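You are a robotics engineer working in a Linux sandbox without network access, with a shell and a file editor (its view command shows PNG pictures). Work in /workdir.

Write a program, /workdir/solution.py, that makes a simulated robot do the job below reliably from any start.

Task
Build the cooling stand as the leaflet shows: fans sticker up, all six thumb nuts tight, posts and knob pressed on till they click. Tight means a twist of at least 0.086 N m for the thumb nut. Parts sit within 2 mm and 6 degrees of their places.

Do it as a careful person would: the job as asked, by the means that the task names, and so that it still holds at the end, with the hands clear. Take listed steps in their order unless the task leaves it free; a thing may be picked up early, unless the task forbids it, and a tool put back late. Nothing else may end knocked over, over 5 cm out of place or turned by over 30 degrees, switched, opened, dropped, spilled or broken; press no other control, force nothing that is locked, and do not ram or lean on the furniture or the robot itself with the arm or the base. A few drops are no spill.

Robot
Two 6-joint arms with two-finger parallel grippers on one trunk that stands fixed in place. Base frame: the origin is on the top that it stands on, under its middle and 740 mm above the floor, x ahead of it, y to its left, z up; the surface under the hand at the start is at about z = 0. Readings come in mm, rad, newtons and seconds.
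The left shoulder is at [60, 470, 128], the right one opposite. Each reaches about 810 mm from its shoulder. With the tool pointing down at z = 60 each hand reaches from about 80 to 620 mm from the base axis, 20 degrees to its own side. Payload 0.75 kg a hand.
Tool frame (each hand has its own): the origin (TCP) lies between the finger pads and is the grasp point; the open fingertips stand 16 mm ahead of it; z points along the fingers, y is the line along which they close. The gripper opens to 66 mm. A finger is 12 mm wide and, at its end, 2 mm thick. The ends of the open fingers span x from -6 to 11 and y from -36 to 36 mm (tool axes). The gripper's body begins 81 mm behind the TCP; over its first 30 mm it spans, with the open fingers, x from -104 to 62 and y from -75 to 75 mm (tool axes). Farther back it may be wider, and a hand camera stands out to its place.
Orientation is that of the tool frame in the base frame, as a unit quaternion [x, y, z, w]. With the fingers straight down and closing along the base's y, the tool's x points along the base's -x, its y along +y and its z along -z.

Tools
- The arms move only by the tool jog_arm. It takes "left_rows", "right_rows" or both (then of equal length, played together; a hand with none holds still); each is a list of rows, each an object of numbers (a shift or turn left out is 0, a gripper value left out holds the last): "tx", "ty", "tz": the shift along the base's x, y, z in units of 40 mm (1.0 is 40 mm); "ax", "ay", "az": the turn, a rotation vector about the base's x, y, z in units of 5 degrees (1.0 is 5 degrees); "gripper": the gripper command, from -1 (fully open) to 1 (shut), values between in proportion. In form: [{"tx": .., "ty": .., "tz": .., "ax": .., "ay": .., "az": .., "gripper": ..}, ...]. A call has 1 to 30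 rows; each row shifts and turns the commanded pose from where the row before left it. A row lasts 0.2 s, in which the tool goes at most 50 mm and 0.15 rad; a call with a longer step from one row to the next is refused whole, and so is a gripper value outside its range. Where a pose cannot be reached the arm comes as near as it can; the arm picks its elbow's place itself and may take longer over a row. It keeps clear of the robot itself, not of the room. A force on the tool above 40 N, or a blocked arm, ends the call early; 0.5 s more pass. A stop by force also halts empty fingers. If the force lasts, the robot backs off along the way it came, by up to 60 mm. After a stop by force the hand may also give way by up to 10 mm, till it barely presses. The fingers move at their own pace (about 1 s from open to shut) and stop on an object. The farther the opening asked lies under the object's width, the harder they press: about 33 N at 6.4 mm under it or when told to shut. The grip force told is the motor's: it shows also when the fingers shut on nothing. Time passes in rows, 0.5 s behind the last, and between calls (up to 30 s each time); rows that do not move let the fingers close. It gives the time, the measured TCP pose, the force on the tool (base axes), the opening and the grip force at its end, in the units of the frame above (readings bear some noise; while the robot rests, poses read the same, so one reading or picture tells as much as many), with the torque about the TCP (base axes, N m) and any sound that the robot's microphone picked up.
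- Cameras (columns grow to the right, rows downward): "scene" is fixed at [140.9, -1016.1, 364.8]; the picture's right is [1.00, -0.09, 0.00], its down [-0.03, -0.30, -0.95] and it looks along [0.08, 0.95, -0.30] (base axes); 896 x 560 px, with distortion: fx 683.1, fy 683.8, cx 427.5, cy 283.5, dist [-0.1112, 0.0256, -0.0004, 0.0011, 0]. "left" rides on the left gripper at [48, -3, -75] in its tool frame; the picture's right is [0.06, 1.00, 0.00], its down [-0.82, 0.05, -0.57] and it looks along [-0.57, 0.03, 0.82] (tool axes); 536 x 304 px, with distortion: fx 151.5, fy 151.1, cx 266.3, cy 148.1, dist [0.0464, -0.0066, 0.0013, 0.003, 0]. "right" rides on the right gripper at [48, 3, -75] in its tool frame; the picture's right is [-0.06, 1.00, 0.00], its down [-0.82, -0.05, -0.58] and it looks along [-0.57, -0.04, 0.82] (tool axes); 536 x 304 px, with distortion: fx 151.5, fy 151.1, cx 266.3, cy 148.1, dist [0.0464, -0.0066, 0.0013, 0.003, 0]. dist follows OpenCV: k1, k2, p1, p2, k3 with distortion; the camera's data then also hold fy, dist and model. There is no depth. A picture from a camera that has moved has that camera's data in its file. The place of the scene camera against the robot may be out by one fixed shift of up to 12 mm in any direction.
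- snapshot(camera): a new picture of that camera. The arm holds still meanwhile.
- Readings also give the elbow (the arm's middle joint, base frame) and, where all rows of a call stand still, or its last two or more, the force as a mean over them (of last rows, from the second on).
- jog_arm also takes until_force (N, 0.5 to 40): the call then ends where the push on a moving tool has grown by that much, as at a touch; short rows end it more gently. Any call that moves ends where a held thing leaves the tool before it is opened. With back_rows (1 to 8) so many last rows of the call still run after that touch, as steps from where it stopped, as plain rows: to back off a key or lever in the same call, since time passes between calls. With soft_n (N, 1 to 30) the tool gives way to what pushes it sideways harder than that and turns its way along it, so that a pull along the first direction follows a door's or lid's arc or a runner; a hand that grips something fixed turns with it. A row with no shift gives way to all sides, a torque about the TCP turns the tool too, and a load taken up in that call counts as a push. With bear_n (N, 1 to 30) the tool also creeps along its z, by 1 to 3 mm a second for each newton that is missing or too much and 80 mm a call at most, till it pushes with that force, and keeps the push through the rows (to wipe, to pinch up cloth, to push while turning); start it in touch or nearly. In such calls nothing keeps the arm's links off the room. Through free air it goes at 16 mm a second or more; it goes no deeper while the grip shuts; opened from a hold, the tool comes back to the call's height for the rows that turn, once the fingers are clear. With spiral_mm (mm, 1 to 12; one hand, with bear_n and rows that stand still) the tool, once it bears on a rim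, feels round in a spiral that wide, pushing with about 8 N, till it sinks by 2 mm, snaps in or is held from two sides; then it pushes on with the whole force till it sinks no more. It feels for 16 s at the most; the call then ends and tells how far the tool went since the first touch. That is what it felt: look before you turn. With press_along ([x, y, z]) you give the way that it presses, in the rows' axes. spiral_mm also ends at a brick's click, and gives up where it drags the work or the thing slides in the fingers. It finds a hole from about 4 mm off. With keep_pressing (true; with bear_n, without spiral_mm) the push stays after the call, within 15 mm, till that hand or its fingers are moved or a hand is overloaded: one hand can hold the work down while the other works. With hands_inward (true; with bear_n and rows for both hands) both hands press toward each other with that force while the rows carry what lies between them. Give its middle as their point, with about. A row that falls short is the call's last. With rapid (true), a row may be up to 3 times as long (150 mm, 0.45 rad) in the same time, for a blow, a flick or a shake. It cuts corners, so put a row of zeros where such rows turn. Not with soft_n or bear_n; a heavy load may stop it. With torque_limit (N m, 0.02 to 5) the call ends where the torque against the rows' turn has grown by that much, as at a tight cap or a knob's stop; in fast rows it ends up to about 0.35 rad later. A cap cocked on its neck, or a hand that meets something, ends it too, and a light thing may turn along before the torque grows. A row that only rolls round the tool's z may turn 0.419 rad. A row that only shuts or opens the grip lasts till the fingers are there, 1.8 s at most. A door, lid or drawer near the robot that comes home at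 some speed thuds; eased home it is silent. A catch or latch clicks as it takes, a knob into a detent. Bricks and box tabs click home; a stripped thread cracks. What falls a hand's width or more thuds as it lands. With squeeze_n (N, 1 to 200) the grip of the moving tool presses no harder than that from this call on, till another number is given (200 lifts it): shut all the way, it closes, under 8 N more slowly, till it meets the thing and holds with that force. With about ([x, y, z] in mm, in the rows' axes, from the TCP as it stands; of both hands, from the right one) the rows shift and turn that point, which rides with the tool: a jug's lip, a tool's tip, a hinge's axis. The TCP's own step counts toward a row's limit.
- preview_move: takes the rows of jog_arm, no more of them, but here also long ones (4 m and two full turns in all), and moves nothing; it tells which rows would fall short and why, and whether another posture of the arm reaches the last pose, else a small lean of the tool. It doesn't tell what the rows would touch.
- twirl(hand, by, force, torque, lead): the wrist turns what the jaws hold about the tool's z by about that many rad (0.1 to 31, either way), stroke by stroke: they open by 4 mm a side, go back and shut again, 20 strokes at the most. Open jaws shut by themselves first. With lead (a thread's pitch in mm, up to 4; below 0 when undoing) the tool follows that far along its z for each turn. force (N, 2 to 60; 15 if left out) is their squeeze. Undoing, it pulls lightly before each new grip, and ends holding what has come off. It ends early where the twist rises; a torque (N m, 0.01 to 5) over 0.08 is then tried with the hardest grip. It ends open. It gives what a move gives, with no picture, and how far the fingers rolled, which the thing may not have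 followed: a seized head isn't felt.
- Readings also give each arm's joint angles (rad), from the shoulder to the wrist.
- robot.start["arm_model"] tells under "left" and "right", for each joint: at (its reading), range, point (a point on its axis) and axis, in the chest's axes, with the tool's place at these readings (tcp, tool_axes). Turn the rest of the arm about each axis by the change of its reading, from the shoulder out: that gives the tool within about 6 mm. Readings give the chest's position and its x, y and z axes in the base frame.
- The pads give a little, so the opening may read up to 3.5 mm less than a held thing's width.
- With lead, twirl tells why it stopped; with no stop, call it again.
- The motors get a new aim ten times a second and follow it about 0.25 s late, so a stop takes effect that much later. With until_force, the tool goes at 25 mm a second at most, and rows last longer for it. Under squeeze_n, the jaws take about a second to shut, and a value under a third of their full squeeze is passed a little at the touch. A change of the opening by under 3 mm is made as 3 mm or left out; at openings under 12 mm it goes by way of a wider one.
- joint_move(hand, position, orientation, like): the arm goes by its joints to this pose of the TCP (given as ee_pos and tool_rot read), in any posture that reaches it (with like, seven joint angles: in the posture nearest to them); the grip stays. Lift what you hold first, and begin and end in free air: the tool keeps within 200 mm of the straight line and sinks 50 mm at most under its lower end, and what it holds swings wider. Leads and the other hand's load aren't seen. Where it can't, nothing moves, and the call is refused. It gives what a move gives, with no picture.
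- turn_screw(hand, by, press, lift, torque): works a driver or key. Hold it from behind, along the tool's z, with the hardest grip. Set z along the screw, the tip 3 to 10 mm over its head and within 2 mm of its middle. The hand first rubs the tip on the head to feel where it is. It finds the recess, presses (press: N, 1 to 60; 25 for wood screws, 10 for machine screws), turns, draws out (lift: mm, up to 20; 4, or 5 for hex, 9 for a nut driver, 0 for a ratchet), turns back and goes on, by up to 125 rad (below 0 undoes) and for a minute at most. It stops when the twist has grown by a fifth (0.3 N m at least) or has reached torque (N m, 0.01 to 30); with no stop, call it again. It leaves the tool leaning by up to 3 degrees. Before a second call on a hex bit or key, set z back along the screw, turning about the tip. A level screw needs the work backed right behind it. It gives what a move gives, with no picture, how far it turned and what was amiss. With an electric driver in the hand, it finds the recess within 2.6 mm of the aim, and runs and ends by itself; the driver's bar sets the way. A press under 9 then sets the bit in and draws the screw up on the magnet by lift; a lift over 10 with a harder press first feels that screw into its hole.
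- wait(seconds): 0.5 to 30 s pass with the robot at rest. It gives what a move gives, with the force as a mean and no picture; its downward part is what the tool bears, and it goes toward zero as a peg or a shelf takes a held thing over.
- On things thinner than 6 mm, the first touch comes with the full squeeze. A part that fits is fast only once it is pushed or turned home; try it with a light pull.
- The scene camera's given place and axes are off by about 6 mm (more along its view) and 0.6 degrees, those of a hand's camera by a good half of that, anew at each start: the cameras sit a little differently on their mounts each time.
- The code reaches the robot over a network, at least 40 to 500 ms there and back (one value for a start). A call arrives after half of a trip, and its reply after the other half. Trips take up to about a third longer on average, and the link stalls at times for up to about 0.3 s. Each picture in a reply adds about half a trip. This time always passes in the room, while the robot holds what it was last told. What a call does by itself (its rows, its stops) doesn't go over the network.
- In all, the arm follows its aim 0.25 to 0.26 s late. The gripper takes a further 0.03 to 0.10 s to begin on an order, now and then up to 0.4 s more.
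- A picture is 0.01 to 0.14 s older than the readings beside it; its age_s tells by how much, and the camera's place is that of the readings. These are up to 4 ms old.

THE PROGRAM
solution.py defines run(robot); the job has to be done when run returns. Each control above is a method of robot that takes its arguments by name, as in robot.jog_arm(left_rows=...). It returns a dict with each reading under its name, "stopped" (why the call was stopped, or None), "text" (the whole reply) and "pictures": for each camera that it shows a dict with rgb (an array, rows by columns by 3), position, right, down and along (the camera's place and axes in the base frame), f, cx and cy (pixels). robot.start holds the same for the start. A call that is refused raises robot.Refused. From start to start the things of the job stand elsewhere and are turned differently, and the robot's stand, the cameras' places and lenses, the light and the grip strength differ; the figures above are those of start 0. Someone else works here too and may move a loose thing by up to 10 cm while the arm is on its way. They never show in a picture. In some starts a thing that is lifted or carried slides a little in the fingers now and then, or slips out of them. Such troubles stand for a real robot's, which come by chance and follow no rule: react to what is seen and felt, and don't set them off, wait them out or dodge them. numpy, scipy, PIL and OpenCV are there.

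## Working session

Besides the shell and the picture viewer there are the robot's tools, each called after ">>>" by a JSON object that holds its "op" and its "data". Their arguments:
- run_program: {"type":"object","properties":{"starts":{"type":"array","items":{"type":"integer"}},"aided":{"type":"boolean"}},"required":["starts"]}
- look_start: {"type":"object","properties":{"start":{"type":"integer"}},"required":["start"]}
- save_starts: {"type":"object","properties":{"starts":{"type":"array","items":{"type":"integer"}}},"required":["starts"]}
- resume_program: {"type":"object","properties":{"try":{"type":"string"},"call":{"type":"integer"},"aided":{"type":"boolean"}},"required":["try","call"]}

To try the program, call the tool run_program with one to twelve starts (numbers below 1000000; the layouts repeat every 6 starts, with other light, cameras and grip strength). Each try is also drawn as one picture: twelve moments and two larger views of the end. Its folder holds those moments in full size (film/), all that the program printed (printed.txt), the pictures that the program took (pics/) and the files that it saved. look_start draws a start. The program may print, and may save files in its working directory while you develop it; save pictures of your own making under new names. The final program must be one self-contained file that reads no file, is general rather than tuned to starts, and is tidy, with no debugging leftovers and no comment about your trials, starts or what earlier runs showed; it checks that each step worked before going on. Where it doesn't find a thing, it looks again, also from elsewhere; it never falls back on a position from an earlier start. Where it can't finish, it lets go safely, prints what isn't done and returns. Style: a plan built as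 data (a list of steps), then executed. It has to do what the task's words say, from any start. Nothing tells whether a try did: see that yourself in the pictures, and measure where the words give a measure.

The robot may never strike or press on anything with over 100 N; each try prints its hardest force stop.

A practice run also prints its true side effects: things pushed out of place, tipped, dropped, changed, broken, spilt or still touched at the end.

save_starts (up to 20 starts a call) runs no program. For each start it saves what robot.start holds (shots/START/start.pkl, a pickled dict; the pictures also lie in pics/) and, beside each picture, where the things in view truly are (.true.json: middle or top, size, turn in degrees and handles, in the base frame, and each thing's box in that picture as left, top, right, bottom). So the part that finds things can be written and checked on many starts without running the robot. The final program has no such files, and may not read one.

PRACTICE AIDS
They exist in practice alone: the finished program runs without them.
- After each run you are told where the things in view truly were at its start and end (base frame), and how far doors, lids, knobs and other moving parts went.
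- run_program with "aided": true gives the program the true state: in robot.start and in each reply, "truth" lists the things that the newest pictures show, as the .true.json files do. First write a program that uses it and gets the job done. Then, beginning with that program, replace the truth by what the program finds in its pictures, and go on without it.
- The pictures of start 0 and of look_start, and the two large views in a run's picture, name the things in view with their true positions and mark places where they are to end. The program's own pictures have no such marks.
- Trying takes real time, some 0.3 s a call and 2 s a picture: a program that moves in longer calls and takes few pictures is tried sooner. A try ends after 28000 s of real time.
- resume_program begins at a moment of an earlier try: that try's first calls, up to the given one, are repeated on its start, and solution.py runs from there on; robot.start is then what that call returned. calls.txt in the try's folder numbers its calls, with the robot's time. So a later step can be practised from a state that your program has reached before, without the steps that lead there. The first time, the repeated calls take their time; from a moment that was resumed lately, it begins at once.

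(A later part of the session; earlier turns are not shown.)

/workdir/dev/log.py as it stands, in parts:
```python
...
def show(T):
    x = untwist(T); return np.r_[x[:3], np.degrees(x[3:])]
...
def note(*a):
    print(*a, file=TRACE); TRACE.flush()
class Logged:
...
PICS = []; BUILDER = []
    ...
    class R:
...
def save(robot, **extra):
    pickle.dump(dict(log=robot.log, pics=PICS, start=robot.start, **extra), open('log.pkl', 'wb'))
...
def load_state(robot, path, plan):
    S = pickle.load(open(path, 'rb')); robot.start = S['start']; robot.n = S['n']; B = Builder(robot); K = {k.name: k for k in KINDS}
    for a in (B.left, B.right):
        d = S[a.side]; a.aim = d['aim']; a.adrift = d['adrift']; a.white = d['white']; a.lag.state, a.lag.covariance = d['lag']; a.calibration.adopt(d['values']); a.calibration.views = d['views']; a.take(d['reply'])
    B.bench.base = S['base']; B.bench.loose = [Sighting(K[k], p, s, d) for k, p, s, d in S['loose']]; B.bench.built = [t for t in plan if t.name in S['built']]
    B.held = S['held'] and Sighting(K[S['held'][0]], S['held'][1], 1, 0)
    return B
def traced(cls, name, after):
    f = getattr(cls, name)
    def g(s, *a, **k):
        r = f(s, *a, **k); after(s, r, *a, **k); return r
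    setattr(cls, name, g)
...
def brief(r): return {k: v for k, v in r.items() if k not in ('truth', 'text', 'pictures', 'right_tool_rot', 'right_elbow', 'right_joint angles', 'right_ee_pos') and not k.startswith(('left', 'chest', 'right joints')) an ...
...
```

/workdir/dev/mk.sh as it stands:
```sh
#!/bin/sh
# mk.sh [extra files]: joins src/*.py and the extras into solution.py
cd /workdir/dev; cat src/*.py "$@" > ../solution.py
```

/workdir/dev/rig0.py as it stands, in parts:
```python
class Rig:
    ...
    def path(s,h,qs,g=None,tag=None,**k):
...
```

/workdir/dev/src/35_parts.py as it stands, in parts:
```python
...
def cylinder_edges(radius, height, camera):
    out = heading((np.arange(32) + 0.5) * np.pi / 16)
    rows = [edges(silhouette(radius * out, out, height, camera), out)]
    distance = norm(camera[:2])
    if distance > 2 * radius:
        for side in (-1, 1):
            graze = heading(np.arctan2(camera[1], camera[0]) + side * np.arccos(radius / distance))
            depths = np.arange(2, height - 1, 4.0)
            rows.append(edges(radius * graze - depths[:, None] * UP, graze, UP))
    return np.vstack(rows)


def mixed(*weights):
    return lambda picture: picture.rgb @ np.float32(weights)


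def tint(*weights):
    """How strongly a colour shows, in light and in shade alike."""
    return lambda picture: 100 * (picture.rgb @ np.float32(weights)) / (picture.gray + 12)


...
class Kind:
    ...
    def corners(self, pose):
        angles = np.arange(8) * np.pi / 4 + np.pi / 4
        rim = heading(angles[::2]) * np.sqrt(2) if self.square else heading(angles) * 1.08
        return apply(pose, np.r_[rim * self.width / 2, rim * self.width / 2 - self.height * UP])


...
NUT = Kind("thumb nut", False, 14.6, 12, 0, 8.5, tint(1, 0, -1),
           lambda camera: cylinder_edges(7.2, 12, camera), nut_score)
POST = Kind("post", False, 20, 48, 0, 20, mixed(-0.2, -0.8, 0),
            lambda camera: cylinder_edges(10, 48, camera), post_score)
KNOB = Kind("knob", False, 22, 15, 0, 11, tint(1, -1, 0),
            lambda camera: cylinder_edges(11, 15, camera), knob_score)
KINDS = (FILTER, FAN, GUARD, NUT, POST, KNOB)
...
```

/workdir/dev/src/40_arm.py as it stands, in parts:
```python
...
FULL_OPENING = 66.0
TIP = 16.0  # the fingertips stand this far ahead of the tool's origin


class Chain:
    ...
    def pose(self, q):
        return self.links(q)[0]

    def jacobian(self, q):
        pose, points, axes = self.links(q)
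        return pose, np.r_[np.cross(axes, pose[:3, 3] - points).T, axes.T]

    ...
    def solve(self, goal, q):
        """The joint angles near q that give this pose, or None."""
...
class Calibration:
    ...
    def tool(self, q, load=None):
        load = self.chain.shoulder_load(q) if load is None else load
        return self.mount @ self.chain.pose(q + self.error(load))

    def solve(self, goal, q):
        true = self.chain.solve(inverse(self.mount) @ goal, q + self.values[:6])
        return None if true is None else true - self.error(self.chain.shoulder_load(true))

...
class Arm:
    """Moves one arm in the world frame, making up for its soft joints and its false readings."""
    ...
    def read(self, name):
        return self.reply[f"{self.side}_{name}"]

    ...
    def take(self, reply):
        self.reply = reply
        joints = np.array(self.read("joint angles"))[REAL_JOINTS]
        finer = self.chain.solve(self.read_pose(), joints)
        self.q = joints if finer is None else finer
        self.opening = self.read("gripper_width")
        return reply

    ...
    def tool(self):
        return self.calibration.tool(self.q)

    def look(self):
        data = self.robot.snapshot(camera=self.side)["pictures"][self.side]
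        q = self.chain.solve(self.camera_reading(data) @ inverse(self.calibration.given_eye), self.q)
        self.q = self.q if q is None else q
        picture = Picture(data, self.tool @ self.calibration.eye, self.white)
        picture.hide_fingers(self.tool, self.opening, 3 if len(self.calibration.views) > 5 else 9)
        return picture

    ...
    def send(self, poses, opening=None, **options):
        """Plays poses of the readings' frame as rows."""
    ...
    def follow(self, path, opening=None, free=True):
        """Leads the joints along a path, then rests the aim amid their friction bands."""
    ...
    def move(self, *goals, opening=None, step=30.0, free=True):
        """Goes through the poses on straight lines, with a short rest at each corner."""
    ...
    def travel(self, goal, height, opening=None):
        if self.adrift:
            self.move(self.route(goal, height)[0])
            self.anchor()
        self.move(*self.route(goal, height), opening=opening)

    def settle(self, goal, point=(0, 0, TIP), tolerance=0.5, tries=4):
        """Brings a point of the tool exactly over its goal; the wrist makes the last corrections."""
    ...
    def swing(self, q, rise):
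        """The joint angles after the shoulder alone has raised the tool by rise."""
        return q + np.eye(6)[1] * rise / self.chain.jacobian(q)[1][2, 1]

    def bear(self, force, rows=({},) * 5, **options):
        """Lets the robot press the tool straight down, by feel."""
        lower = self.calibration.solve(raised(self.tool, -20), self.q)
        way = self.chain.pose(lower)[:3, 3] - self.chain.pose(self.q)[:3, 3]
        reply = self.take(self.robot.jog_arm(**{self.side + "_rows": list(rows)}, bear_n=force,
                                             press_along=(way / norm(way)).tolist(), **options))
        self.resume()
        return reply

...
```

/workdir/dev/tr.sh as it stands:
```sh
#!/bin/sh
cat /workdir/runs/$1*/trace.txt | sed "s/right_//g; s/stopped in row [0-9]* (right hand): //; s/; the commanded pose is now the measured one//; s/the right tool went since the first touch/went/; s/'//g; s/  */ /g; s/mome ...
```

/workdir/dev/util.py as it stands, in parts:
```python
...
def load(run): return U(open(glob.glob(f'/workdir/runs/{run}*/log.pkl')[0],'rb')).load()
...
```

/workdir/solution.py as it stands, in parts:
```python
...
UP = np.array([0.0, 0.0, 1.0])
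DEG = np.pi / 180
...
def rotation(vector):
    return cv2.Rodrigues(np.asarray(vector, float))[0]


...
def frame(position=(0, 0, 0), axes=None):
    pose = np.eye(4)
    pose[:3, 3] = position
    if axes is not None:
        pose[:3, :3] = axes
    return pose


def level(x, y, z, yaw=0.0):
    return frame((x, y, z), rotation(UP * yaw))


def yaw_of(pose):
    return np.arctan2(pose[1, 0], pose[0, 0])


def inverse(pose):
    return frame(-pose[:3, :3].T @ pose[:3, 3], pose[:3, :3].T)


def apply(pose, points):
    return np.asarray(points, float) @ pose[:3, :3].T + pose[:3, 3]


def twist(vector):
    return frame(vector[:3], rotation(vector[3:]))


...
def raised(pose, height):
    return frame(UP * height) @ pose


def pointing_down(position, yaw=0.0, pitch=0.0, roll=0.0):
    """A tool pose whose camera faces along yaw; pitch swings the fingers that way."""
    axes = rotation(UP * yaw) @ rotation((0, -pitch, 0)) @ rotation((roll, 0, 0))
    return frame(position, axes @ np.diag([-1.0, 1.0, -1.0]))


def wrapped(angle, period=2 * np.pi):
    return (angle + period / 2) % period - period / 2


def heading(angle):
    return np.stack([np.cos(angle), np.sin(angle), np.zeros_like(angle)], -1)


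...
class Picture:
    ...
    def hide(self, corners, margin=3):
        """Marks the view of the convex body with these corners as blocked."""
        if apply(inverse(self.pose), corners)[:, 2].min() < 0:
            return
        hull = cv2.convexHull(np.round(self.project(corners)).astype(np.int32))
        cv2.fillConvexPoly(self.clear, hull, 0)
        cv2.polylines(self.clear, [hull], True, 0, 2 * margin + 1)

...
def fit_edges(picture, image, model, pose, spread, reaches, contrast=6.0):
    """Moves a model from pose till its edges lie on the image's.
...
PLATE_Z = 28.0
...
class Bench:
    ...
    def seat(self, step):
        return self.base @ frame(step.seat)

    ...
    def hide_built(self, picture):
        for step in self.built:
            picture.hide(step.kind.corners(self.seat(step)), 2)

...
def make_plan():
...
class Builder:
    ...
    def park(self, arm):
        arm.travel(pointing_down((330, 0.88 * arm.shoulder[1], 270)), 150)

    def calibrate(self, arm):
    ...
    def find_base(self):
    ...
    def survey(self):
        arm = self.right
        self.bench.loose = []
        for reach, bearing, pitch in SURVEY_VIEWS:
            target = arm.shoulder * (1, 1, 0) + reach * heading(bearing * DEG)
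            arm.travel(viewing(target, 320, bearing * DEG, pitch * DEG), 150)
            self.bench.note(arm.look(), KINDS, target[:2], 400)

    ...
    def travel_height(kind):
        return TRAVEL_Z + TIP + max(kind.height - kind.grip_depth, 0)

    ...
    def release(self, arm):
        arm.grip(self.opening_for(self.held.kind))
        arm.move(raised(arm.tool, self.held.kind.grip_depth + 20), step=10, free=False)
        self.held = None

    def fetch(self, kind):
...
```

```bash
cd /workdir/dev; python3 - <<'E'
import re
p='src/40_arm.py'; s=open(p).read()
s=s.replace('''TIP = 16.0  # the fingertips stand this far ahead of the tool's origin
''','''TIP = 16.0  # the fingertips stand this far ahead of the tool's origin
GIVE = np.array([0, 1, 1, 0, 0, 0]) / 210e3  # of the joints that press down, in rad for each N mm
''')
s=s.replace('''    def bear(self, force,''','''    def sink(self, line, depth, force=0.0):
        """Goes down by depth along the upright through a pose, pressing harder by force if blocked."""
        height = self.tool[2, 3]
        q = self.calibration.solve(raised(line, height - depth - line[2, 3]), self.q)
        self.follow([q - force * self.chain.jacobian(q)[1][2] * GIVE], free=False)
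        return height - self.tool[2, 3]

    def bear(self, force,''')
open(p,'w').write(s)
p='src/35_parts.py'; s=open(p).read()
s=s.replace("out = heading((np.arange(32) + 0.5) * np.pi / 16)","out = heading((np.arange(64) + 0.5) * np.pi / 32)")
s=s.replace('''KNOB = Kind("knob", False, 22, 15, 0, 11, tint(1, -1, 0),
            lambda camera: cylinder_edges(11, 15, camera), knob_score)''','''KNOB = Kind("knob", False, 20, 15, 0, 11, tint(1, -1, 0),
            lambda camera: cylinder_edges(10, 15, camera), knob_score)''')
open(p,'w').write(s)
E
cat > e10.py <<'E'
traced(Builder,'choose_grasp',lambda s,r,arm,p: note('  grasp',arm.side,p.kind.name,p.pose[:3,3],np.degrees(r)))
_grip=Arm.grip
def grip(s,opening,**k):
    if opening==0 and sys._getframe(1).f_code.co_name=='pick': s.look()
    return _grip(s,opening,**k)
Arm.grip=grip
def force(arm): return np.r_[arm.reply.get('right_mean force',arm.read('wrist_force')),arm.read('moment')[2]]
def sounds(arm): return {k:v for k,v in arm.reply.items() if 'sound' in k or 'heard' in k or isinstance(v,str) and k!='text'}
def prepare(B,step,y):
    arm,kind,base,held=B.right,step.kind,B.bench.base,B.held
    arm.look(); note('   picked',show(held.pose@twist([0,0,0,0,np.pi,0])))
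    bearing=arm.bearing(B.bench.seat(step)[:3,3]); turn=wrapped(bearing-yaw_of(base))
    spot=apply(base,(np.clip(step.seat[0],-100,100),-30,0))-22*heading(bearing)
    arm.travel(level(*spot[:2],PLATE_Z+44+kind.height,bearing)@inverse(held.pose),B.travel_height(kind))
    P=arm.look()
    if y is not None: held.pose[1,3]=y
    img=mixed(*{NUT:(0,0,-1),KNOB:(0,-.5,-.5),POST:(-.7,-.3,0)}[kind])(P)
    fit=fit_edges(P,img,kind.edges,arm.tool@held.pose,(3,.3 if y else 1,.05,.003,.05 if kind is POST else .003,1e-4),(5,3,2,1.5),8)
    held.pose=inverse(arm.tool)@fit.pose; note('   held',arm.robot.n,show(held.pose@twist([0,0,0,0,np.pi,0])),round(fit.support,2),fit.matched)
    touching=level(*step.seat[:2],step.pin+kind.height,turn)
    arm.travel(raised(base@touching@inverse(held.pose),10),arm.tool[2,3])
    P=arm.look(); P.hide(kind.corners(arm.tool@held.pose)); B.bench.hide_built(P)
    fit=fit_edges(P,P.gray,base_edges,base,(3,3,.5,.002,.002,.02),(5,3,2,1.5)); note('   base',show(fit.pose),round(fit.support,2))
    B.bench.base=level(*fit.pose[:2,3],PLATE_Z,yaw_of(fit.pose))
    return fit.pose@touching@inverse(held.pose),bearing
def tap(B,goal,bearing,off,depth=3):
    arm=B.right; under=apply(B.held.pose,-B.held.kind.height*UP); R=rotation(UP*bearing)
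    g=frame(R@np.r_[off,0])@goal
    arm.settle(arm.calibration.tool(arm.swing(arm.solve(g),3)),under,tolerance=.4)
    start=R.T@(apply(arm.calibration.tool(arm.swing(arm.q,goal[2,3]-arm.tool[2,3])),under)-apply(goal,under))
    arm.follow([arm.swing(arm.q,goal[2,3]-arm.tool[2,3]-d) for d in (0,depth)],free=False)
    a=R.T@(apply(arm.tool,under)-apply(goal,under))
    arm.follow([arm.swing(arm.q,-3)],free=False)
    b=R.T@(apply(arm.tool,under)-apply(goal,under))
    note('   TAP',arm.robot.n,np.array(off),'from',start[:2],'to',a,'then',b,'F',force(arm),sounds(arm)); return b
def up(B,goal):
    arm=B.right; arm.follow([arm.swing(arm.q,goal[2,3]+3-arm.tool[2,3])],free=False)
GRID=[(0,0),(.8,0),(-.8,0),(0,.8),(0,-.8),(1.6,0),(-1.6,0),(0,1.6),(0,-1.6),(2.4,0),(-2.4,0),(0,2.4),(0,-2.4)]
def get_in(B,step,y,grid):
    goal,bearing=prepare(B,step,y); good=[]
    for off in grid:
        if tap(B,goal,bearing,off)[2]<-2: good.append(off)
        up(B,goal)
    B.right.look()
    for off in ([tuple(np.mean(good,0))] if good else [])+GRID:
        if tap(B,goal,bearing,off)[2]<-2: break
    else: note('  never in'); tap(B,goal,bearing,(0,0))
    return goal,bearing
def press(B,step,grid):
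    arm=B.right; B.fetch(step.kind); goal,bearing=get_in(B,step,None,grid); line=frame(arm.tool[:3,3],goal[:3,:3]); f=0; R=rotation(UP*bearing)
    for k in range(16):
        try: d=arm.sink(line,2,f)
        except Failed as e: note('   stop',e,brief(arm.reply)); break
        note('   sink',arm.robot.n,f,round(d,2),R.T@(arm.tool[:3,3]-goal[:3,3]),force(arm),sounds(arm))
        if 'click' in arm.reply['text']: note('   CLICK',[l for l in arm.reply['text'].split('\n') if 'click' in l]); break
        if d<.7: f+=4
        if f>32: break
    if not arm.adrift: arm.sink(line,0)
    arm.look(); B.release(arm); arm.look(); B.bench.built.append(step)
def screw(B,step,grid,compensate,squeeze):
    arm=B.right; B.fetch(NUT); goal,bearing=get_in(B,step,.85,grid); R=rotation(UP*bearing); stud=apply(goal@B.held.pose,(0,0,0)); total=0
    def status(t): note('   ',t,arm.robot.n,'J6',round(np.degrees(arm.q[5])),'at',R.T@(arm.tool[:3,3]-stud),'F',force(arm),'w',arm.opening,arm.read('grip_force'),sounds(arm))
    def turn(angle,drop,**k):
        t=arm.tool; n=int(abs(angle)/.14)+1
        if compensate and drop:
            c=np.r_[stud[:2],0]; path=[]; q=arm.q
            for p in np.arange(1,n+1)/n: q=arm.calibration.solve(frame(c-p*drop*UP,rotation(-UP*angle*p))@frame(-c)@t,q); path.append(q)
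            arm.follow(path,free=False)
        else:
            if drop: arm.follow([arm.swing(arm.q,-drop)],free=False)
            n=int(abs(angle)/.41)+1; a=arm.aim[:3,2]*angle/n/(5*DEG)
            arm.take(arm.robot.jog_arm(right_rows=[dict(ax=a[0],ay=a[1],az=a[2]) for _ in range(n)]+[{}],**k)); arm.aim=arm.aim@twist([0,0,0,0,0,angle])
    for stroke in range(12):
        tight=False
        while arm.q[5]<2.3 and not tight:
            before=arm.q[5]; turn(min(1.3,2.6-arm.q[5]),.6); total+=arm.q[5]-before; status(f'turn {total:.1f}')
            tight=abs(arm.read('moment')[2])>.25
        arm.grip(24); status('open'); arm.look(); note('    truth',[(t['centre'],t['yaw'],t['tilt']) for t in PICS[-1]['truth'] if 'nut' in t['name'] and t['centre'][2]>30])
        if tight: break
        turn(-2.6-arm.q[5],0); status('back')
        t=pointing_down(np.r_[stud[:2],0],yaw_of(arm.tool)+np.pi); t[:3,3]+=t[:3,:3]@(0,-.85,0)+UP*(B.bench.seat(step)[2,3]-12+3+TIP)
        arm.settle(t,tolerance=.6,tries=3); arm.grip(0,squeeze_n=squeeze); arm.send([arm.aim]*3); status('shut')
    arm.grip(30,squeeze_n=200); B.release(arm); arm.look(); B.bench.built.append(step)
def run(robot):
    robot=Logged(robot); plan=make_plan()
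    try:
        if robot.start['t']>1:
            B=load_state(robot,'/workdir/runs/013_start1/states/423.pkl',plan); BUILDER.append(B)
            for step,grid,c,sq in ((plan[9],GRID,True,15),(plan[10],GRID[:1],False,15)):
                robot.tag=step.name; note(step.name,robot.n); screw(B,step,grid,c,sq)
        else:
            B=Builder(robot); BUILDER.append(B); B.park(B.left); B.find_base(); B.calibrate(B.right); B.survey()
            for step,grid in ((plan[15],GRID),(plan[19],GRID),(plan[18],GRID[:1])):
                robot.tag=step.name; note(step.name,robot.n)
                try: press(B,step,grid)
                except Failed as f: note('  FAILED',f); B.held=None; B.right.move(raised(B.right.tool,30),free=False)
    finally: save(robot)
E
./mk.sh log.py e10.py; python3 -c "import ast;ast.parse(open('../solution.py').read())"; grep -o '"[a-z_ ]*mean force[a-z_ ]*"' -r ../runs/016_start0/calls.txt | head -2; python3 - <<'E'
from util import *
D=load('016_start0'); print(D['log'][-3]['r'].keys())
E
```

```text
dict_keys(['stopped', 'text', 't', 'left_ee_pos', 'left_tool_rot', 'left_wrist_force', 'left_mean force', 'left_moment', 'left_gripper_width', 'left_grip_force', 'left_joint angles', 'left_elbow', 'right_ee_pos', 'right_tool_rot', 'right_wrist_force', 'right_mean force', 'right_moment', 'right_gripper_width', 'right_grip_force', 'right_joint angles', 'right_elbow', "right joints allow a turn about the tool's z of", 'chest position', 'chest axes', 'truth'])
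```

>>> {"op": "run_program", "data": {"starts": [0,2,3], "aided": true}}

```text
start 0: the program ran to its end; ended at 476 s after 325 calls; force stops 2, the hardest at 40 N; side effects: none; picture: runs/017_start0/film.png
truly, at the start (base frame, mm): cooling stand base middle [274.0, -206.0, 31.0], turned -85.0 degrees; dust filter middle [198.0, 60.0, 4.0], turned -81.0 degrees; white fan middle [104.0, -21.0, 8.0], turned -71.0 degrees; finger guard middle [268.0, -420.0, 11.0], turned -84.0 degrees; dust filter middle [309.0, 107.0, 4.0], turned -69.0 degrees; white fan middle [280.0, 4.0, 8.0], turned -89.0 degrees; finger guard middle [349.0, -411.0, 11.0], turned -84.0 degrees; dust filter middle [406.0, 96.0, 4.0], turned -80.0 degrees; white fan middle [421.0, -31.0, 8.0], turned -92.0 degrees; finger guard middle [431.0, -402.0, 11.0], turned -84.0 degrees; thumb nut middle [419.0, -179.0, 6.0], turned 127.0 degrees; thumb nut middle [399.0, -93.0, 6.0], turned 96.0 degrees; thumb nut middle [384.0, -168.0, 6.0], turned 99.0 degrees; thumb nut middle [405.0, -246.0, 6.0], turned 80.0 degrees; thumb nut middle [447.0, -247.0, 6.0], turned 80.0 degrees; thumb nut middle [422.0, -313.0, 6.0], turned 66.0 degrees
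truly, at the end (base frame, mm): cooling stand base middle [274.0, -206.0, 31.0], turned -85.0 degrees; dust filter middle [198.0, 60.0, 4.0], turned -81.0 degrees; white fan middle [104.0, -21.0, 8.0], turned -71.0 degrees; finger guard middle [268.0, -420.0, 11.0], turned -84.0 degrees; dust filter middle [309.0, 107.0, 4.0], turned -69.0 degrees; white fan middle [280.0, 4.0, 8.0], turned -89.0 degrees; finger guard middle [349.0, -411.0, 11.0], turned -84.0 degrees; dust filter middle [406.0, 96.0, 4.0], turned -80.0 degrees; white fan middle [421.0, -31.0, 8.0], turned -92.0 degrees; finger guard middle [431.0, -402.0, 11.0], turned -84.0 degrees; thumb nut middle [419.0, -179.0, 6.0], turned 127.0 degrees; thumb nut middle [399.0, -93.0, 6.0], turned 96.0 degrees; thumb nut middle [384.0, -168.0, 6.0], turned 99.0 degrees; thumb nut middle [405.0, -246.0, 6.0], turned 80.0 degrees; thumb nut middle [447.0, -247.0, 6.0], turned 80.0 degrees; thumb nut middle [422.0, -313.0, 6.0], turned 66.0 degrees

start 2: the program ran to its end; ended at 464 s after 315 calls; force stops 3, the hardest at 43 N; side effects: none; picture: runs/017_start2/film.png
truly, at the start (base frame, mm): cooling stand base middle [224.0, -214.0, 31.0], turned -114.0 degrees; dust filter middle [226.0, 117.0, 4.0], turned -113.0 degrees; white fan middle [169.0, -1.0, 8.0], turned -70.0 degrees; finger guard middle [251.0, -436.0, 11.0], turned -89.0 degrees; dust filter middle [306.0, 90.0, 4.0], turned -90.0 degrees; white fan middle [280.0, -3.0, 8.0], turned -110.0 degrees; finger guard middle [333.0, -435.0, 11.0], turned -89.0 degrees; dust filter middle [398.0, 94.0, 4.0], turned -67.0 degrees; white fan middle [402.0, 0.0, 8.0], turned -80.0 degrees; finger guard middle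 [415.0, -433.0, 11.0], turned -89.0 degrees; thumb nut middle [435.0, -149.0, 6.0], turned 110.0 degrees; thumb nut middle [452.0, -238.0, 6.0], turned 88.0 degrees; thumb nut middle [390.0, -130.0, 6.0], turned 100.0 degrees; thumb nut middle [406.0, -192.0, 6.0], turned 102.0 degrees; thumb nut middle [403.0, -256.0, 6.0], turned 105.0 degrees; thumb nut middle [409.0, -315.0, 6.0], turned 128.0 degrees
truly, at the end (base frame, mm): cooling stand base middle [224.0, -214.0, 31.0], turned -114.0 degrees; dust filter middle [226.0, 117.0, 4.0], turned -113.0 degrees; white fan middle [169.0, -1.0, 8.0], turned -70.0 degrees; finger guard middle [251.0, -436.0, 11.0], turned -89.0 degrees; dust filter middle [306.0, 90.0, 4.0], turned -90.0 degrees; white fan middle [280.0, -3.0, 8.0], turned -110.0 degrees; finger guard middle [333.0, -435.0, 11.0], turned -89.0 degrees; dust filter middle [398.0, 94.0, 4.0], turned -67.0 degrees; white fan middle [402.0, 0.0, 8.0], turned -80.0 degrees; finger guard middle [415.0, -433.0, 11.0], turned -89.0 degrees; thumb nut middle [435.0, -149.0, 6.0], turned 110.0 degrees; thumb nut middle [452.0, -238.0, 6.0], turned 88.0 degrees; thumb nut middle [390.0, -130.0, 6.0], turned 100.0 degrees; thumb nut middle [403.0, -256.0, 6.0], turned 105.0 degrees; thumb nut middle [409.0, -315.0, 6.0], turned 128.0 degrees; rest post middle [206.0, -520.0, 24.0], turned 90.0 degrees

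start 3: the program ran to its end; ended at 477 s after 318 calls; force stops 3, the hardest at 48 N; side effects: none; picture: runs/017_start3/film.png
truly, at the start (base frame, mm): cooling stand base middle [241.0, -199.0, 31.0], turned -90.0 degrees; dust filter middle [115.0, -49.0, 4.0], turned -105.0 degrees; white fan middle [110.0, -134.0, 8.0], turned -82.0 degrees; finger guard middle [179.0, -389.0, 11.0], turned -95.0 degrees; dust filter middle [203.0, 118.0, 4.0], turned -91.0 degrees; white fan middle [275.0, 5.0, 8.0], turned -96.0 degrees; finger guard middle [260.0, -395.0, 11.0], turned -95.0 degrees; dust filter middle [472.0, 73.0, 4.0], turned -76.0 degrees; white fan middle [387.0, -6.0, 8.0], turned -94.0 degrees; finger guard middle [342.0, -402.0, 11.0], turned -95.0 degrees; thumb nut middle [403.0, -90.0, 6.0], turned 92.0 degrees; thumb nut middle [345.0, -140.0, 6.0], turned 78.0 degrees; thumb nut middle [351.0, -187.0, 6.0], turned 97.0 degrees; thumb nut middle [347.0, -268.0, 6.0], turned 122.0 degrees; thumb nut middle [415.0, -300.0, 6.0], turned 104.0 degrees; thumb nut middle [395.0, -208.0, 6.0], turned 99.0 degrees
truly, at the end (base frame, mm): cooling stand base middle [241.0, -199.0, 31.0], turned -90.0 degrees; dust filter middle [115.0, -49.0, 4.0], turned -105.0 degrees; white fan middle [110.0, -134.0, 8.0], turned -82.0 degrees; finger guard middle [179.0, -389.0, 11.0], turned -95.0 degrees; dust filter middle [203.0, 118.0, 4.0], turned -91.0 degrees; white fan middle [275.0, 5.0, 8.0], turned -96.0 degrees; finger guard middle [260.0, -395.0, 11.0], turned -95.0 degrees; dust filter middle [472.0, 73.0, 4.0], turned -76.0 degrees; white fan middle [387.0, -6.0, 8.0], turned -94.0 degrees; finger guard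 middle [342.0, -402.0, 11.0], turned -95.0 degrees; thumb nut middle [403.0, -90.0, 6.0], turned 92.0 degrees; thumb nut middle [345.0, -140.0, 6.0], turned 78.0 degrees; thumb nut middle [351.0, -187.0, 6.0], turned 97.0 degrees; thumb nut middle [347.0, -268.0, 6.0], turned 122.0 degrees; thumb nut middle [415.0, -300.0, 6.0], turned 104.0 degrees; thumb nut middle [395.0, -208.0, 6.0], turned 99.0 degrees
```

```bash
cd /workdir/dev; ./tr.sh 017_start0 | grep -v settle | sed 's/{}//; s/\[ /[/g' | cut -c1-200
```

```text
post 1 39
 grasp right post [143.5 -360.21 49.33] [52.79 0. ]
 grip 49 0 -> 20.5 32.7 tool [143.5 -360.78 43.3 ]
 picked [-0.37 0. -4.7 -0. 0.03 -0. ]
 held 53 [-1.62 -0.49 -4.7 0.01 0.54 -0. ] 0.9 44.0
 base [269.32 -197.47 28.13 0.02 -0.02 -83.47] 1.0
 TAP 61 [0 0] from [-0.18 0.14] to [0.74 0.2 -1.83] then [1.36 0.05 -1.95] F [4.8 8.5 4.5 0. ] 
 TAP 66 [0.8 0. ] from [0.71 -0.03] to [0.38 -0.07 -2.52] then [0.74 -0.06 -2.73] F [-0.5 1.1 -0.2 0.03] 
 TAP 73 [-0.8 0. ] from [-0.34 0.16] to [-0.11 0.45 -0.82] then [-0.44 0.52 -2.03] F [3.1 3.9 -0.2 -0.01] 
 TAP 80 [0. 0.8] from [-0.49 0.41] to [-0.59 0.7 -2.16] then [-0.33 0.52 -2.37] F [-3.5 -6.6 -3.5 0.03] 
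 TAP 86 [0. -0.8] from [0.01 -0.86] to [-0.33 -0.16 -2.69] then [-0.25 0.2 -4.87] F [-0.5 -2.4 -1.1 0.02] 
 TAP 92 [1.6 0. ] from [1.57 0.01] to [1.7 0.44 -1.89] then [1.37 0.56 -1.78] F [-3.5 -6.3 -2.5 0. ] 
 TAP 96 [-1.6 0. ] from [-1.58 -0.28] to [-1.38 -0.05 -2.01] then [-1.38 -0.05 -2.01] F [-5.6 -10. -3.5 0. ] 
 TAP 102 [0. 1.6] from [0.09 1.61] to [-0.71 2.18 -1.65] then [-0.31 2.45 -1.72] F [-2.4 -3.8 -1.5 0. ] 
 TAP 109 [0. -1.6] from [-0.12 -1.26] to [-0.33 -0.58 -2.63] then [-0.37 -0.07 -4.51] F [0.7 1.5 0.4 -0.02] 
 TAP 116 [2.4 0. ] from [2.5 0.18] to [2.78 0.47 -2.24] then [2.96 0.73 -2.21] F [-2.9 -4.7 -1.1 0.05] 
 TAP 123 [-2.4 0. ] from [-2.02 0.1 ] to [-2.42 0.68 -1.86] then [-2.29 0.99 -1.85] F [-1. -3.1 0.4 0.04] 
 TAP 127 [0. 2.4] from [0.1 2.64] to [-0.07 3.11 -1.86] then [0.09 3.22 -1.86] F [-2.4 -4. 0. 0. ] 
 TAP 131 [0. -2.4] from [0.32 -2.28] to [0.32 -2.15 -2.03] then [0.54 -2.46 -1.94] F [-7.4 -12.8 -3.1 0.01] 
 TAP 136 [0.11 -0.23] from [0.16 -0.25] to [-0.23 -0.08 -3.26] then [-0.15 0.27 -4.54] F [-6. -8.8 -4.5 0. ] 
 sink 137 0 1.98 [0.39 -0.07 -6.5 ] [5.8 11.3 2.2 -0.05] 
 sink 138 0 1.7 [-0.14 0.18 -8.2 ] [-6.1 -8.7 -3.9 0.02] 
 sink 139 0 1.77 [0.29 0.06 -9.97] [-3.3 -6.5 -4.4 0.06] 
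 sink 140 0 0.83 [0.39 0.25 -10.79] [-6.2 -7.8 -3.5 0.04] 
 sink 141 0 0.25 [0.5 -0.08 -11.04] [3.6 6.3 4.3 -0.04] 
 sink 142 4 -0.06 [0.42 0. -10.98] [1.8 2.5 6.7 0. ] 
 sink 143 8 0.1 [0.42 0. -11.08] [3.3 2.7 12.7 -0.01] 
 sink 144 12 1.09 [0.25 -0.13 -12.16] [-2.7 -7.1 7.2 -0.01] {heard: snap}
 sink 145 12 0.01 [0.25 -0.11 -12.18] [-5. -10.3 8.6 0.03] 
 sink 146 16 0.03 [0.23 -0.1 -12.2 ] [0.5 0.7 16.6 -0.01] 
 sink 147 20 0.17 [0.25 -0.12 -12.38] [0.2 0.5 22.9 -0.02] 
 sink 148 24 2.1 [-0.12 -0.16 -14.47] [4.3 7.6 26.5 -0.12] 
 sink 149 24 0.16 [-0.09 -0.16 -14.64] [7.3 12.5 29.4 -0.13] 
 stop the right arm stopped: the force on the tool passed its limit at 40 N (the readings are from after the stop) {stopped: stopped in row 4 (right hand): the force on the tool passed its limit at 40
 grip 152 36 -> 36.4 0.0 tool [305.17 -66.95 66.6 ]
knob 1 154
 grasp right knob [427.33 -120.96 14.88] [58.55 0. ]
 grip 164 0 -> 20.5 33.4 tool [425.04 -122.9 19.19]
 picked [-0.89 0. 4.18 0.13 -0.29 -0. ]
 held 168 [-1.32 -0.56 4.18 0.14 -0.29 -0. ] 0.5 17.0
 base [269.55 -197.63 27.8 0.01 -0.05 -83.47] 0.98
 TAP 175 [0 0] from [0.07 -0.07] to [-0.37 -0.25 -2.69] then [-0.65 0.13 -6.11] F [-3.2 -3.3 -5.6 0.04] {stops so far: 1, the hardest at 40 N}
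 TAP 181 [0.8 0. ] from [0.81 0.15] to [1.18 0.66 1.31] then [1.18 0.66 1.31] F [-0.3 -5.6 3.4 0.08] {stops so far: 1, the hardest at 40 N}
 TAP 187 [-0.8 0. ] from [-0.68 0.16] to [-0.48 0.05 -1.87] then [-0.59 -0.03 -3.31] F [0.8 -4. -1.9 0.01] {stops so far: 1, the hardest at 40 N}
 TAP 191 [0. 0.8] from [-0.23 0.6 ] to [-0.66 0.2 -2.47] then [-0.74 -0.19 -4.92] F [-2.3 -5.6 -3.9 0.01] {stops so far: 1, the hardest at 40 N}
 TAP 195 [0. -0.8] from [0.22 -0.94] to [0.27 -1.07 0.71] then [-0.21 -0.54 -1.31] F [0.4 4. 0.5 -0.02] {stops so far: 1, the hardest at 40 N}
 TAP 199 [1.6 0. ] from [1.71 0.02] to [2.28 0.07 0.63] then [2.28 0.07 0.63] F [-3.4 -3.3 0.1 0.04] {stops so far: 1, the hardest at 40 N}
 TAP 206 [-1.6 0. ] from [-1.42 -0.29] to [-0.5 -0.16 -0.12] then [-0.34 -0.18 -1.93] F [-0.5 -1.2 -0.9 -0.04] {stops so far: 1, the hardest at 40 N}
 TAP 213 [0. 1.6] from [0.03 1.65] to [0.32 1.6 0.82] then [0.42 1.62 0.82] F [-2.6 -3.7 -0.4 0.06] {stops so far: 1, the hardest at 40 N}
 TAP 219 [0. -1.6] from [-0.02 -1.94] to [0.47 -2.11 0.89] then [0.43 -2.58 0.9 ] F [-4.7 -5.7 -0.4 0.03] {stops so far: 1, the hardest at 40 N}
 TAP 226 [2.4 0. ] from [2.53 0.87] to [2.8 0.93 0.94] then [2.3 0.93 0.98] F [-4.4 -6.6 -1.2 0.05] {stops so far: 1, the hardest at 40 N}
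 TAP 233 [-2.4 0. ] from [-2.22 -0.4 ] to [-2. -0.05 1.02] then [-1.91 0.01 1.02] F [-1.1 -5.6 -1.2 -0.04] {stops so far: 1, the hardest at 40 N}
 TAP 240 [0. 2.4] from [-0.61 2.65] to [-0.28 2.62 0.81] then [-0.25 2.76 0.81] F [-1.3 -2.4 0.6 0.07] {stops so far: 1, the hardest at 40 N}
 TAP 244 [0. -2.4] from [0.19 -2.39] to [0.81 -2.59 0.72] then [0.9 -2.28 0.7 ] F [-0.8 -3.6 5.3 -0.06] {stops so far: 1, the hardest at 40 N}
 TAP 252 [-0.27 0.27] from [-0.88 0.44] to [-0.47 0.3 -0.32] then [-0.32 0.02 -1.67] F [1.2 -0.3 -2. -0.02] {stops so far: 1, the hardest at 40 N}
 TAP 258 [0 0] from [-1.32 0.78] to [-0.32 0.24 -1.7 ] then [-0.55 -0.16 -3.92] F [-0.5 0.3 -0.4 -0.04] {stops so far: 1, the hardest at 40 N}
 sink 259 0 2.12 [0.2 0.08 -6.02] [-0.1 2.1 -1.6 -0.09] {stops so far: 1, the hardest at 40 N}
 sink 260 0 1.87 [0.01 0.01 -7.9 ] [-0.6 -4.1 -2.4 0.02] {stops so far: 1, the hardest at 40 N}
 sink 261 0 0.28 [-0.02 0.07 -8.17] [-2.3 -3.5 5.4 -0.05] {stops so far: 1, the hardest at 40 N}
 sink 262 4 1.05 [-0.2 -0.13 -9.22] [4.7 5.2 11.2 -0.07] {heard: snap, stops so far: 1, the hardest at 40 N}
 sink 263 4 0.01 [-0.22 -0.14 -9.23] [-1.6 0.2 8.4 -0.01] {stops so far: 1, the hardest at 40 N}
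 sink 264 8 0.11 [-0.23 -0.16 -9.34] [1.7 3.9 14.7 -0.07] {stops so far: 1, the hardest at 40 N}
 sink 265 12 0.08 [-0.29 -0.23 -9.42] [-2.1 -2.4 14.3 -0.06] {stops so far: 1, the hardest at 40 N}
 sink 266 16 1.9 [-0.37 0.1 -11.32] [-2.3 -2.5 11.1 -0.02] {stops so far: 1, the hardest at 40 N}
 sink 267 16 0.09 [-0.35 0.12 -11.41] [4.8 5.9 22.5 -0.15] {stops so far: 1, the hardest at 40 N}
 sink 268 20 0.59 [-0.43 0.02 -11.99] [3.1 8.2 26.4 -0.08] {stops so far: 1, the hardest at 40 N}
 stop the right arm stopped: the force on the tool passed its limit at 40 N (the readings are from after the stop) {stopped: stopped in row 4 (right hand): the force on the tool passed its limit at 40
 grip 271 36 -> 36.0 0.1 tool [217.89 -203.7 44.89]
post 4 273
 grasp right post [355.01 -506.16 48.03] [-6.95 0. ]
 grip 284 0 -> 20.4 32.8 tool [354.94 -505.41 44.32]
 picked [-0.56 0. -3.68 0.31 0.06 0. ]
 held 288 [-0.57 -0.56 -3.69 0.31 0.09 0. ] 0.86 43.0
 base [269.75 -197.71 28.02 0.01 -0.01 -83.77] 0.99
 TAP 296 [0 0] from [-0.81 0.46] to [-1.19 -0.47 -2.8 ] then [-1.58 -0.54 -5.21] F [2.2 3.9 -1.1 -0.03] {stops so far: 2, the hardest at 40 N}
 TAP 304 [0. 0.] from [-0.63 0.04] to [-1.34 -0.2 -2.18] then [-1.7 -0.13 -3.98] F [1. 0.1 -1.2 0.04] {stops so far: 2, the hardest at 40 N}
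 sink 305 0 2.24 [-0.99 0. -6.21] [2.3 1.5 -2.2 0.06] {stops so far: 2, the hardest at 40 N}
 sink 306 0 1.67 [-1.18 -0. -7.89] [1.8 -2. -0.5 -0.01] {stops so far: 2, the hardest at 40 N}
 sink 307 0 0.88 [-0.96 0.04 -8.76] [1.1 -2.4 0.7 -0.01] {stops so far: 2, the hardest at 40 N}
 sink 308 0 0.02 [-0.87 -0.19 -8.78] [-3. -4.3 6.9 -0.07] {stops so far: 2, the hardest at 40 N}
 sink 309 4 1.17 [-0.53 -0.48 -9.95] [-1.8 -0.3 2.3 -0.05] {heard: snap, stops so far: 2, the hardest at 40 N}
 sink 310 4 0.12 [-0.38 -0.65 -10.07] [2.4 -2.1 11.9 -0.08] {stops so far: 2, the hardest at 40 N}
 sink 311 8 0.08 [-0.39 -0.47 -10.15] [0.4 -1.7 14.7 -0.07] {stops so far: 2, the hardest at 40 N}
 sink 312 12 0.07 [-0.35 -0.49 -10.23] [2. 1.7 24.9 -0.07] {stops so far: 2, the hardest at 40 N}
 sink 313 16 0.21 [-0.37 -0.5 -10.43] [3.3 -0.8 23.3 -0.1] {stops so far: 2, the hardest at 40 N}
 sink 314 20 0.27 [-0.28 -0.29 -10.7 ] [1.5 0.3 25.9 -0.13] {stops so far: 2, the hardest at 40 N}
 sink 315 24 1.59 [-0.64 -0.34 -12.28] [4.8 2. 23.5 -0.09] {stops so far: 2, the hardest at 40 N}
 sink 316 24 0.27 [-0.73 -0.36 -12.55] [6.1 4.9 32. -0.17] {stops so far: 2, the hardest at 40 N}
 sink 317 28 1.02 [-0.99 -0.33 -13.58] [6.3 6.2 33.5 -0.16] {stops so far: 2, the hardest at 40 N}
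 sink 318 28 1.98 [-1.47 -0.34 -15.56] [1.9 -1.2 28.8 -0.15] {stops so far: 2, the hardest at 40 N}
 sink 319 28 2.7 [-2.08 -0.35 -18.26] [-1.8 -3.6 24.9 -0.14] {stops so far: 2, the hardest at 40 N}
 sink 320 28 2.58 [-2.22 -0.28 -20.84] [5. 1. 28.4 -0.15] {stops so far: 2, the hardest at 40 N}
 grip 323 36 -> 36.4 0.0 tool [229.65 -330.38 61.69]
```

>>> {"op": "resume_program", "data": {"try": "013_start1", "call": 423, "aided": true}}

```text
start 1: the program crashed; ended at 1198 s after 208 calls; force stops 0; side effects: none; picture: runs/018_start1/film.png
truly, at the start (base frame, mm): cooling stand base middle [258.0, -204.0, 31.0], turned -87.0 degrees; dust filter middle [95.0, -29.0, 4.0], turned -55.0 degrees; white fan middle [179.0, -5.0, 8.0], turned -99.0 degrees; finger guard middle [269.0, -416.0, 11.0], turned -96.0 degrees; dust filter middle [212.0, 108.0, 4.0], turned -75.0 degrees; white fan middle [256.0, -3.0, 8.0], turned -76.0 degrees; finger guard middle [351.0, -425.0, 11.0], turned -96.0 degrees; dust filter middle [308.0, 114.0, 4.0], turned -89.0 degrees; white fan middle [414.0, -20.0, 8.0], turned -74.0 degrees; finger guard middle [432.0, -434.0, 11.0], turned -96.0 degrees; thumb nut middle [312.0, 1.0, 6.0], turned 90.0 degrees; thumb nut middle [434.0, -184.0, 6.0], turned 111.0 degrees; thumb nut middle [367.0, -115.0, 6.0], turned 115.0 degrees; thumb nut middle [431.0, -243.0, 6.0], turned 63.0 degrees; thumb nut middle [377.0, -239.0, 6.0], turned 102.0 degrees; thumb nut middle [393.0, -282.0, 6.0], turned 78.0 degrees
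truly, at the end (base frame, mm): cooling stand base middle [258.0, -204.0, 31.0], turned -86.0 degrees; dust filter middle [273.0, -202.0, 32.0], turned 4.0 degrees; white fan middle [268.0, -127.0, 43.0], turned -86.0 degrees; finger guard middle [274.0, -202.0, 52.0], turned 3.0 degrees; dust filter middle [268.0, -127.0, 32.0], turned 4.0 degrees; white fan middle [278.0, -277.0, 43.0], turned -86.0 degrees; finger guard middle [269.0, -128.0, 52.0], turned 4.0 degrees; dust filter middle [278.0, -277.0, 32.0], turned -86.0 degrees; white fan middle [273.0, -202.0, 43.0], turned 3.0 degrees; finger guard middle [278.0, -277.0, 52.0], turned -86.0 degrees; thumb nut middle [312.0, 1.0, 6.0], turned 90.0 degrees; thumb nut middle [434.0, -184.0, 6.0], turned 111.0 degrees; thumb nut middle [367.0, -115.0, 6.0], turned 115.0 degrees; thumb nut middle [431.0, -243.0, 6.0], turned 63.0 degrees; thumb nut middle [247.0, -109.0, 60.0], turned 111.0 degrees; thumb nut middle [393.0, -282.0, 6.0], turned 78.0 degrees
Traceback (most recent call last):
  File "solution.py", line 1412, in run
    robot.tag=step.name; note(step.name,robot.n); screw(B,step,grid,c,sq)
                                                  ~~~~~^^^^^^^^^^^^^^^^^^
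  File "solution.py", line 1398, in screw
    before=arm.q[5]; turn(min(1.3,2.6-arm.q[5]),.6); total+=arm.q[5]-before; status(f'turn {total:.1f}')
                     ~~~~^^^^^^^^^^^^^^^^^^^^^^^^^^
  File "solution.py", line 1390, in turn
    arm.follow(path,free=False)
    ~~~~~~~~~~^^^^^^^^^^^^^^^^^
  File "solution.py", line 808, in follow
    self.send([self.chain.pose(aim) for aim in aims], opening)
    ~~~~~~~~~^^^^^^^^^^^^^^^^^^^^^^^^^^^^^^^^^^^^^^^^^^^^^^^^^
  File "solution.py", line 782, in send
    raise Failed(f"the {self.side} arm stopped: {reply['stopped'] or 'out of reach'}")
<run_path>.Failed: the right arm stopped: stopped in row 5 (right hand): the held thing left the tool; the commanded pose is now the measured one
```

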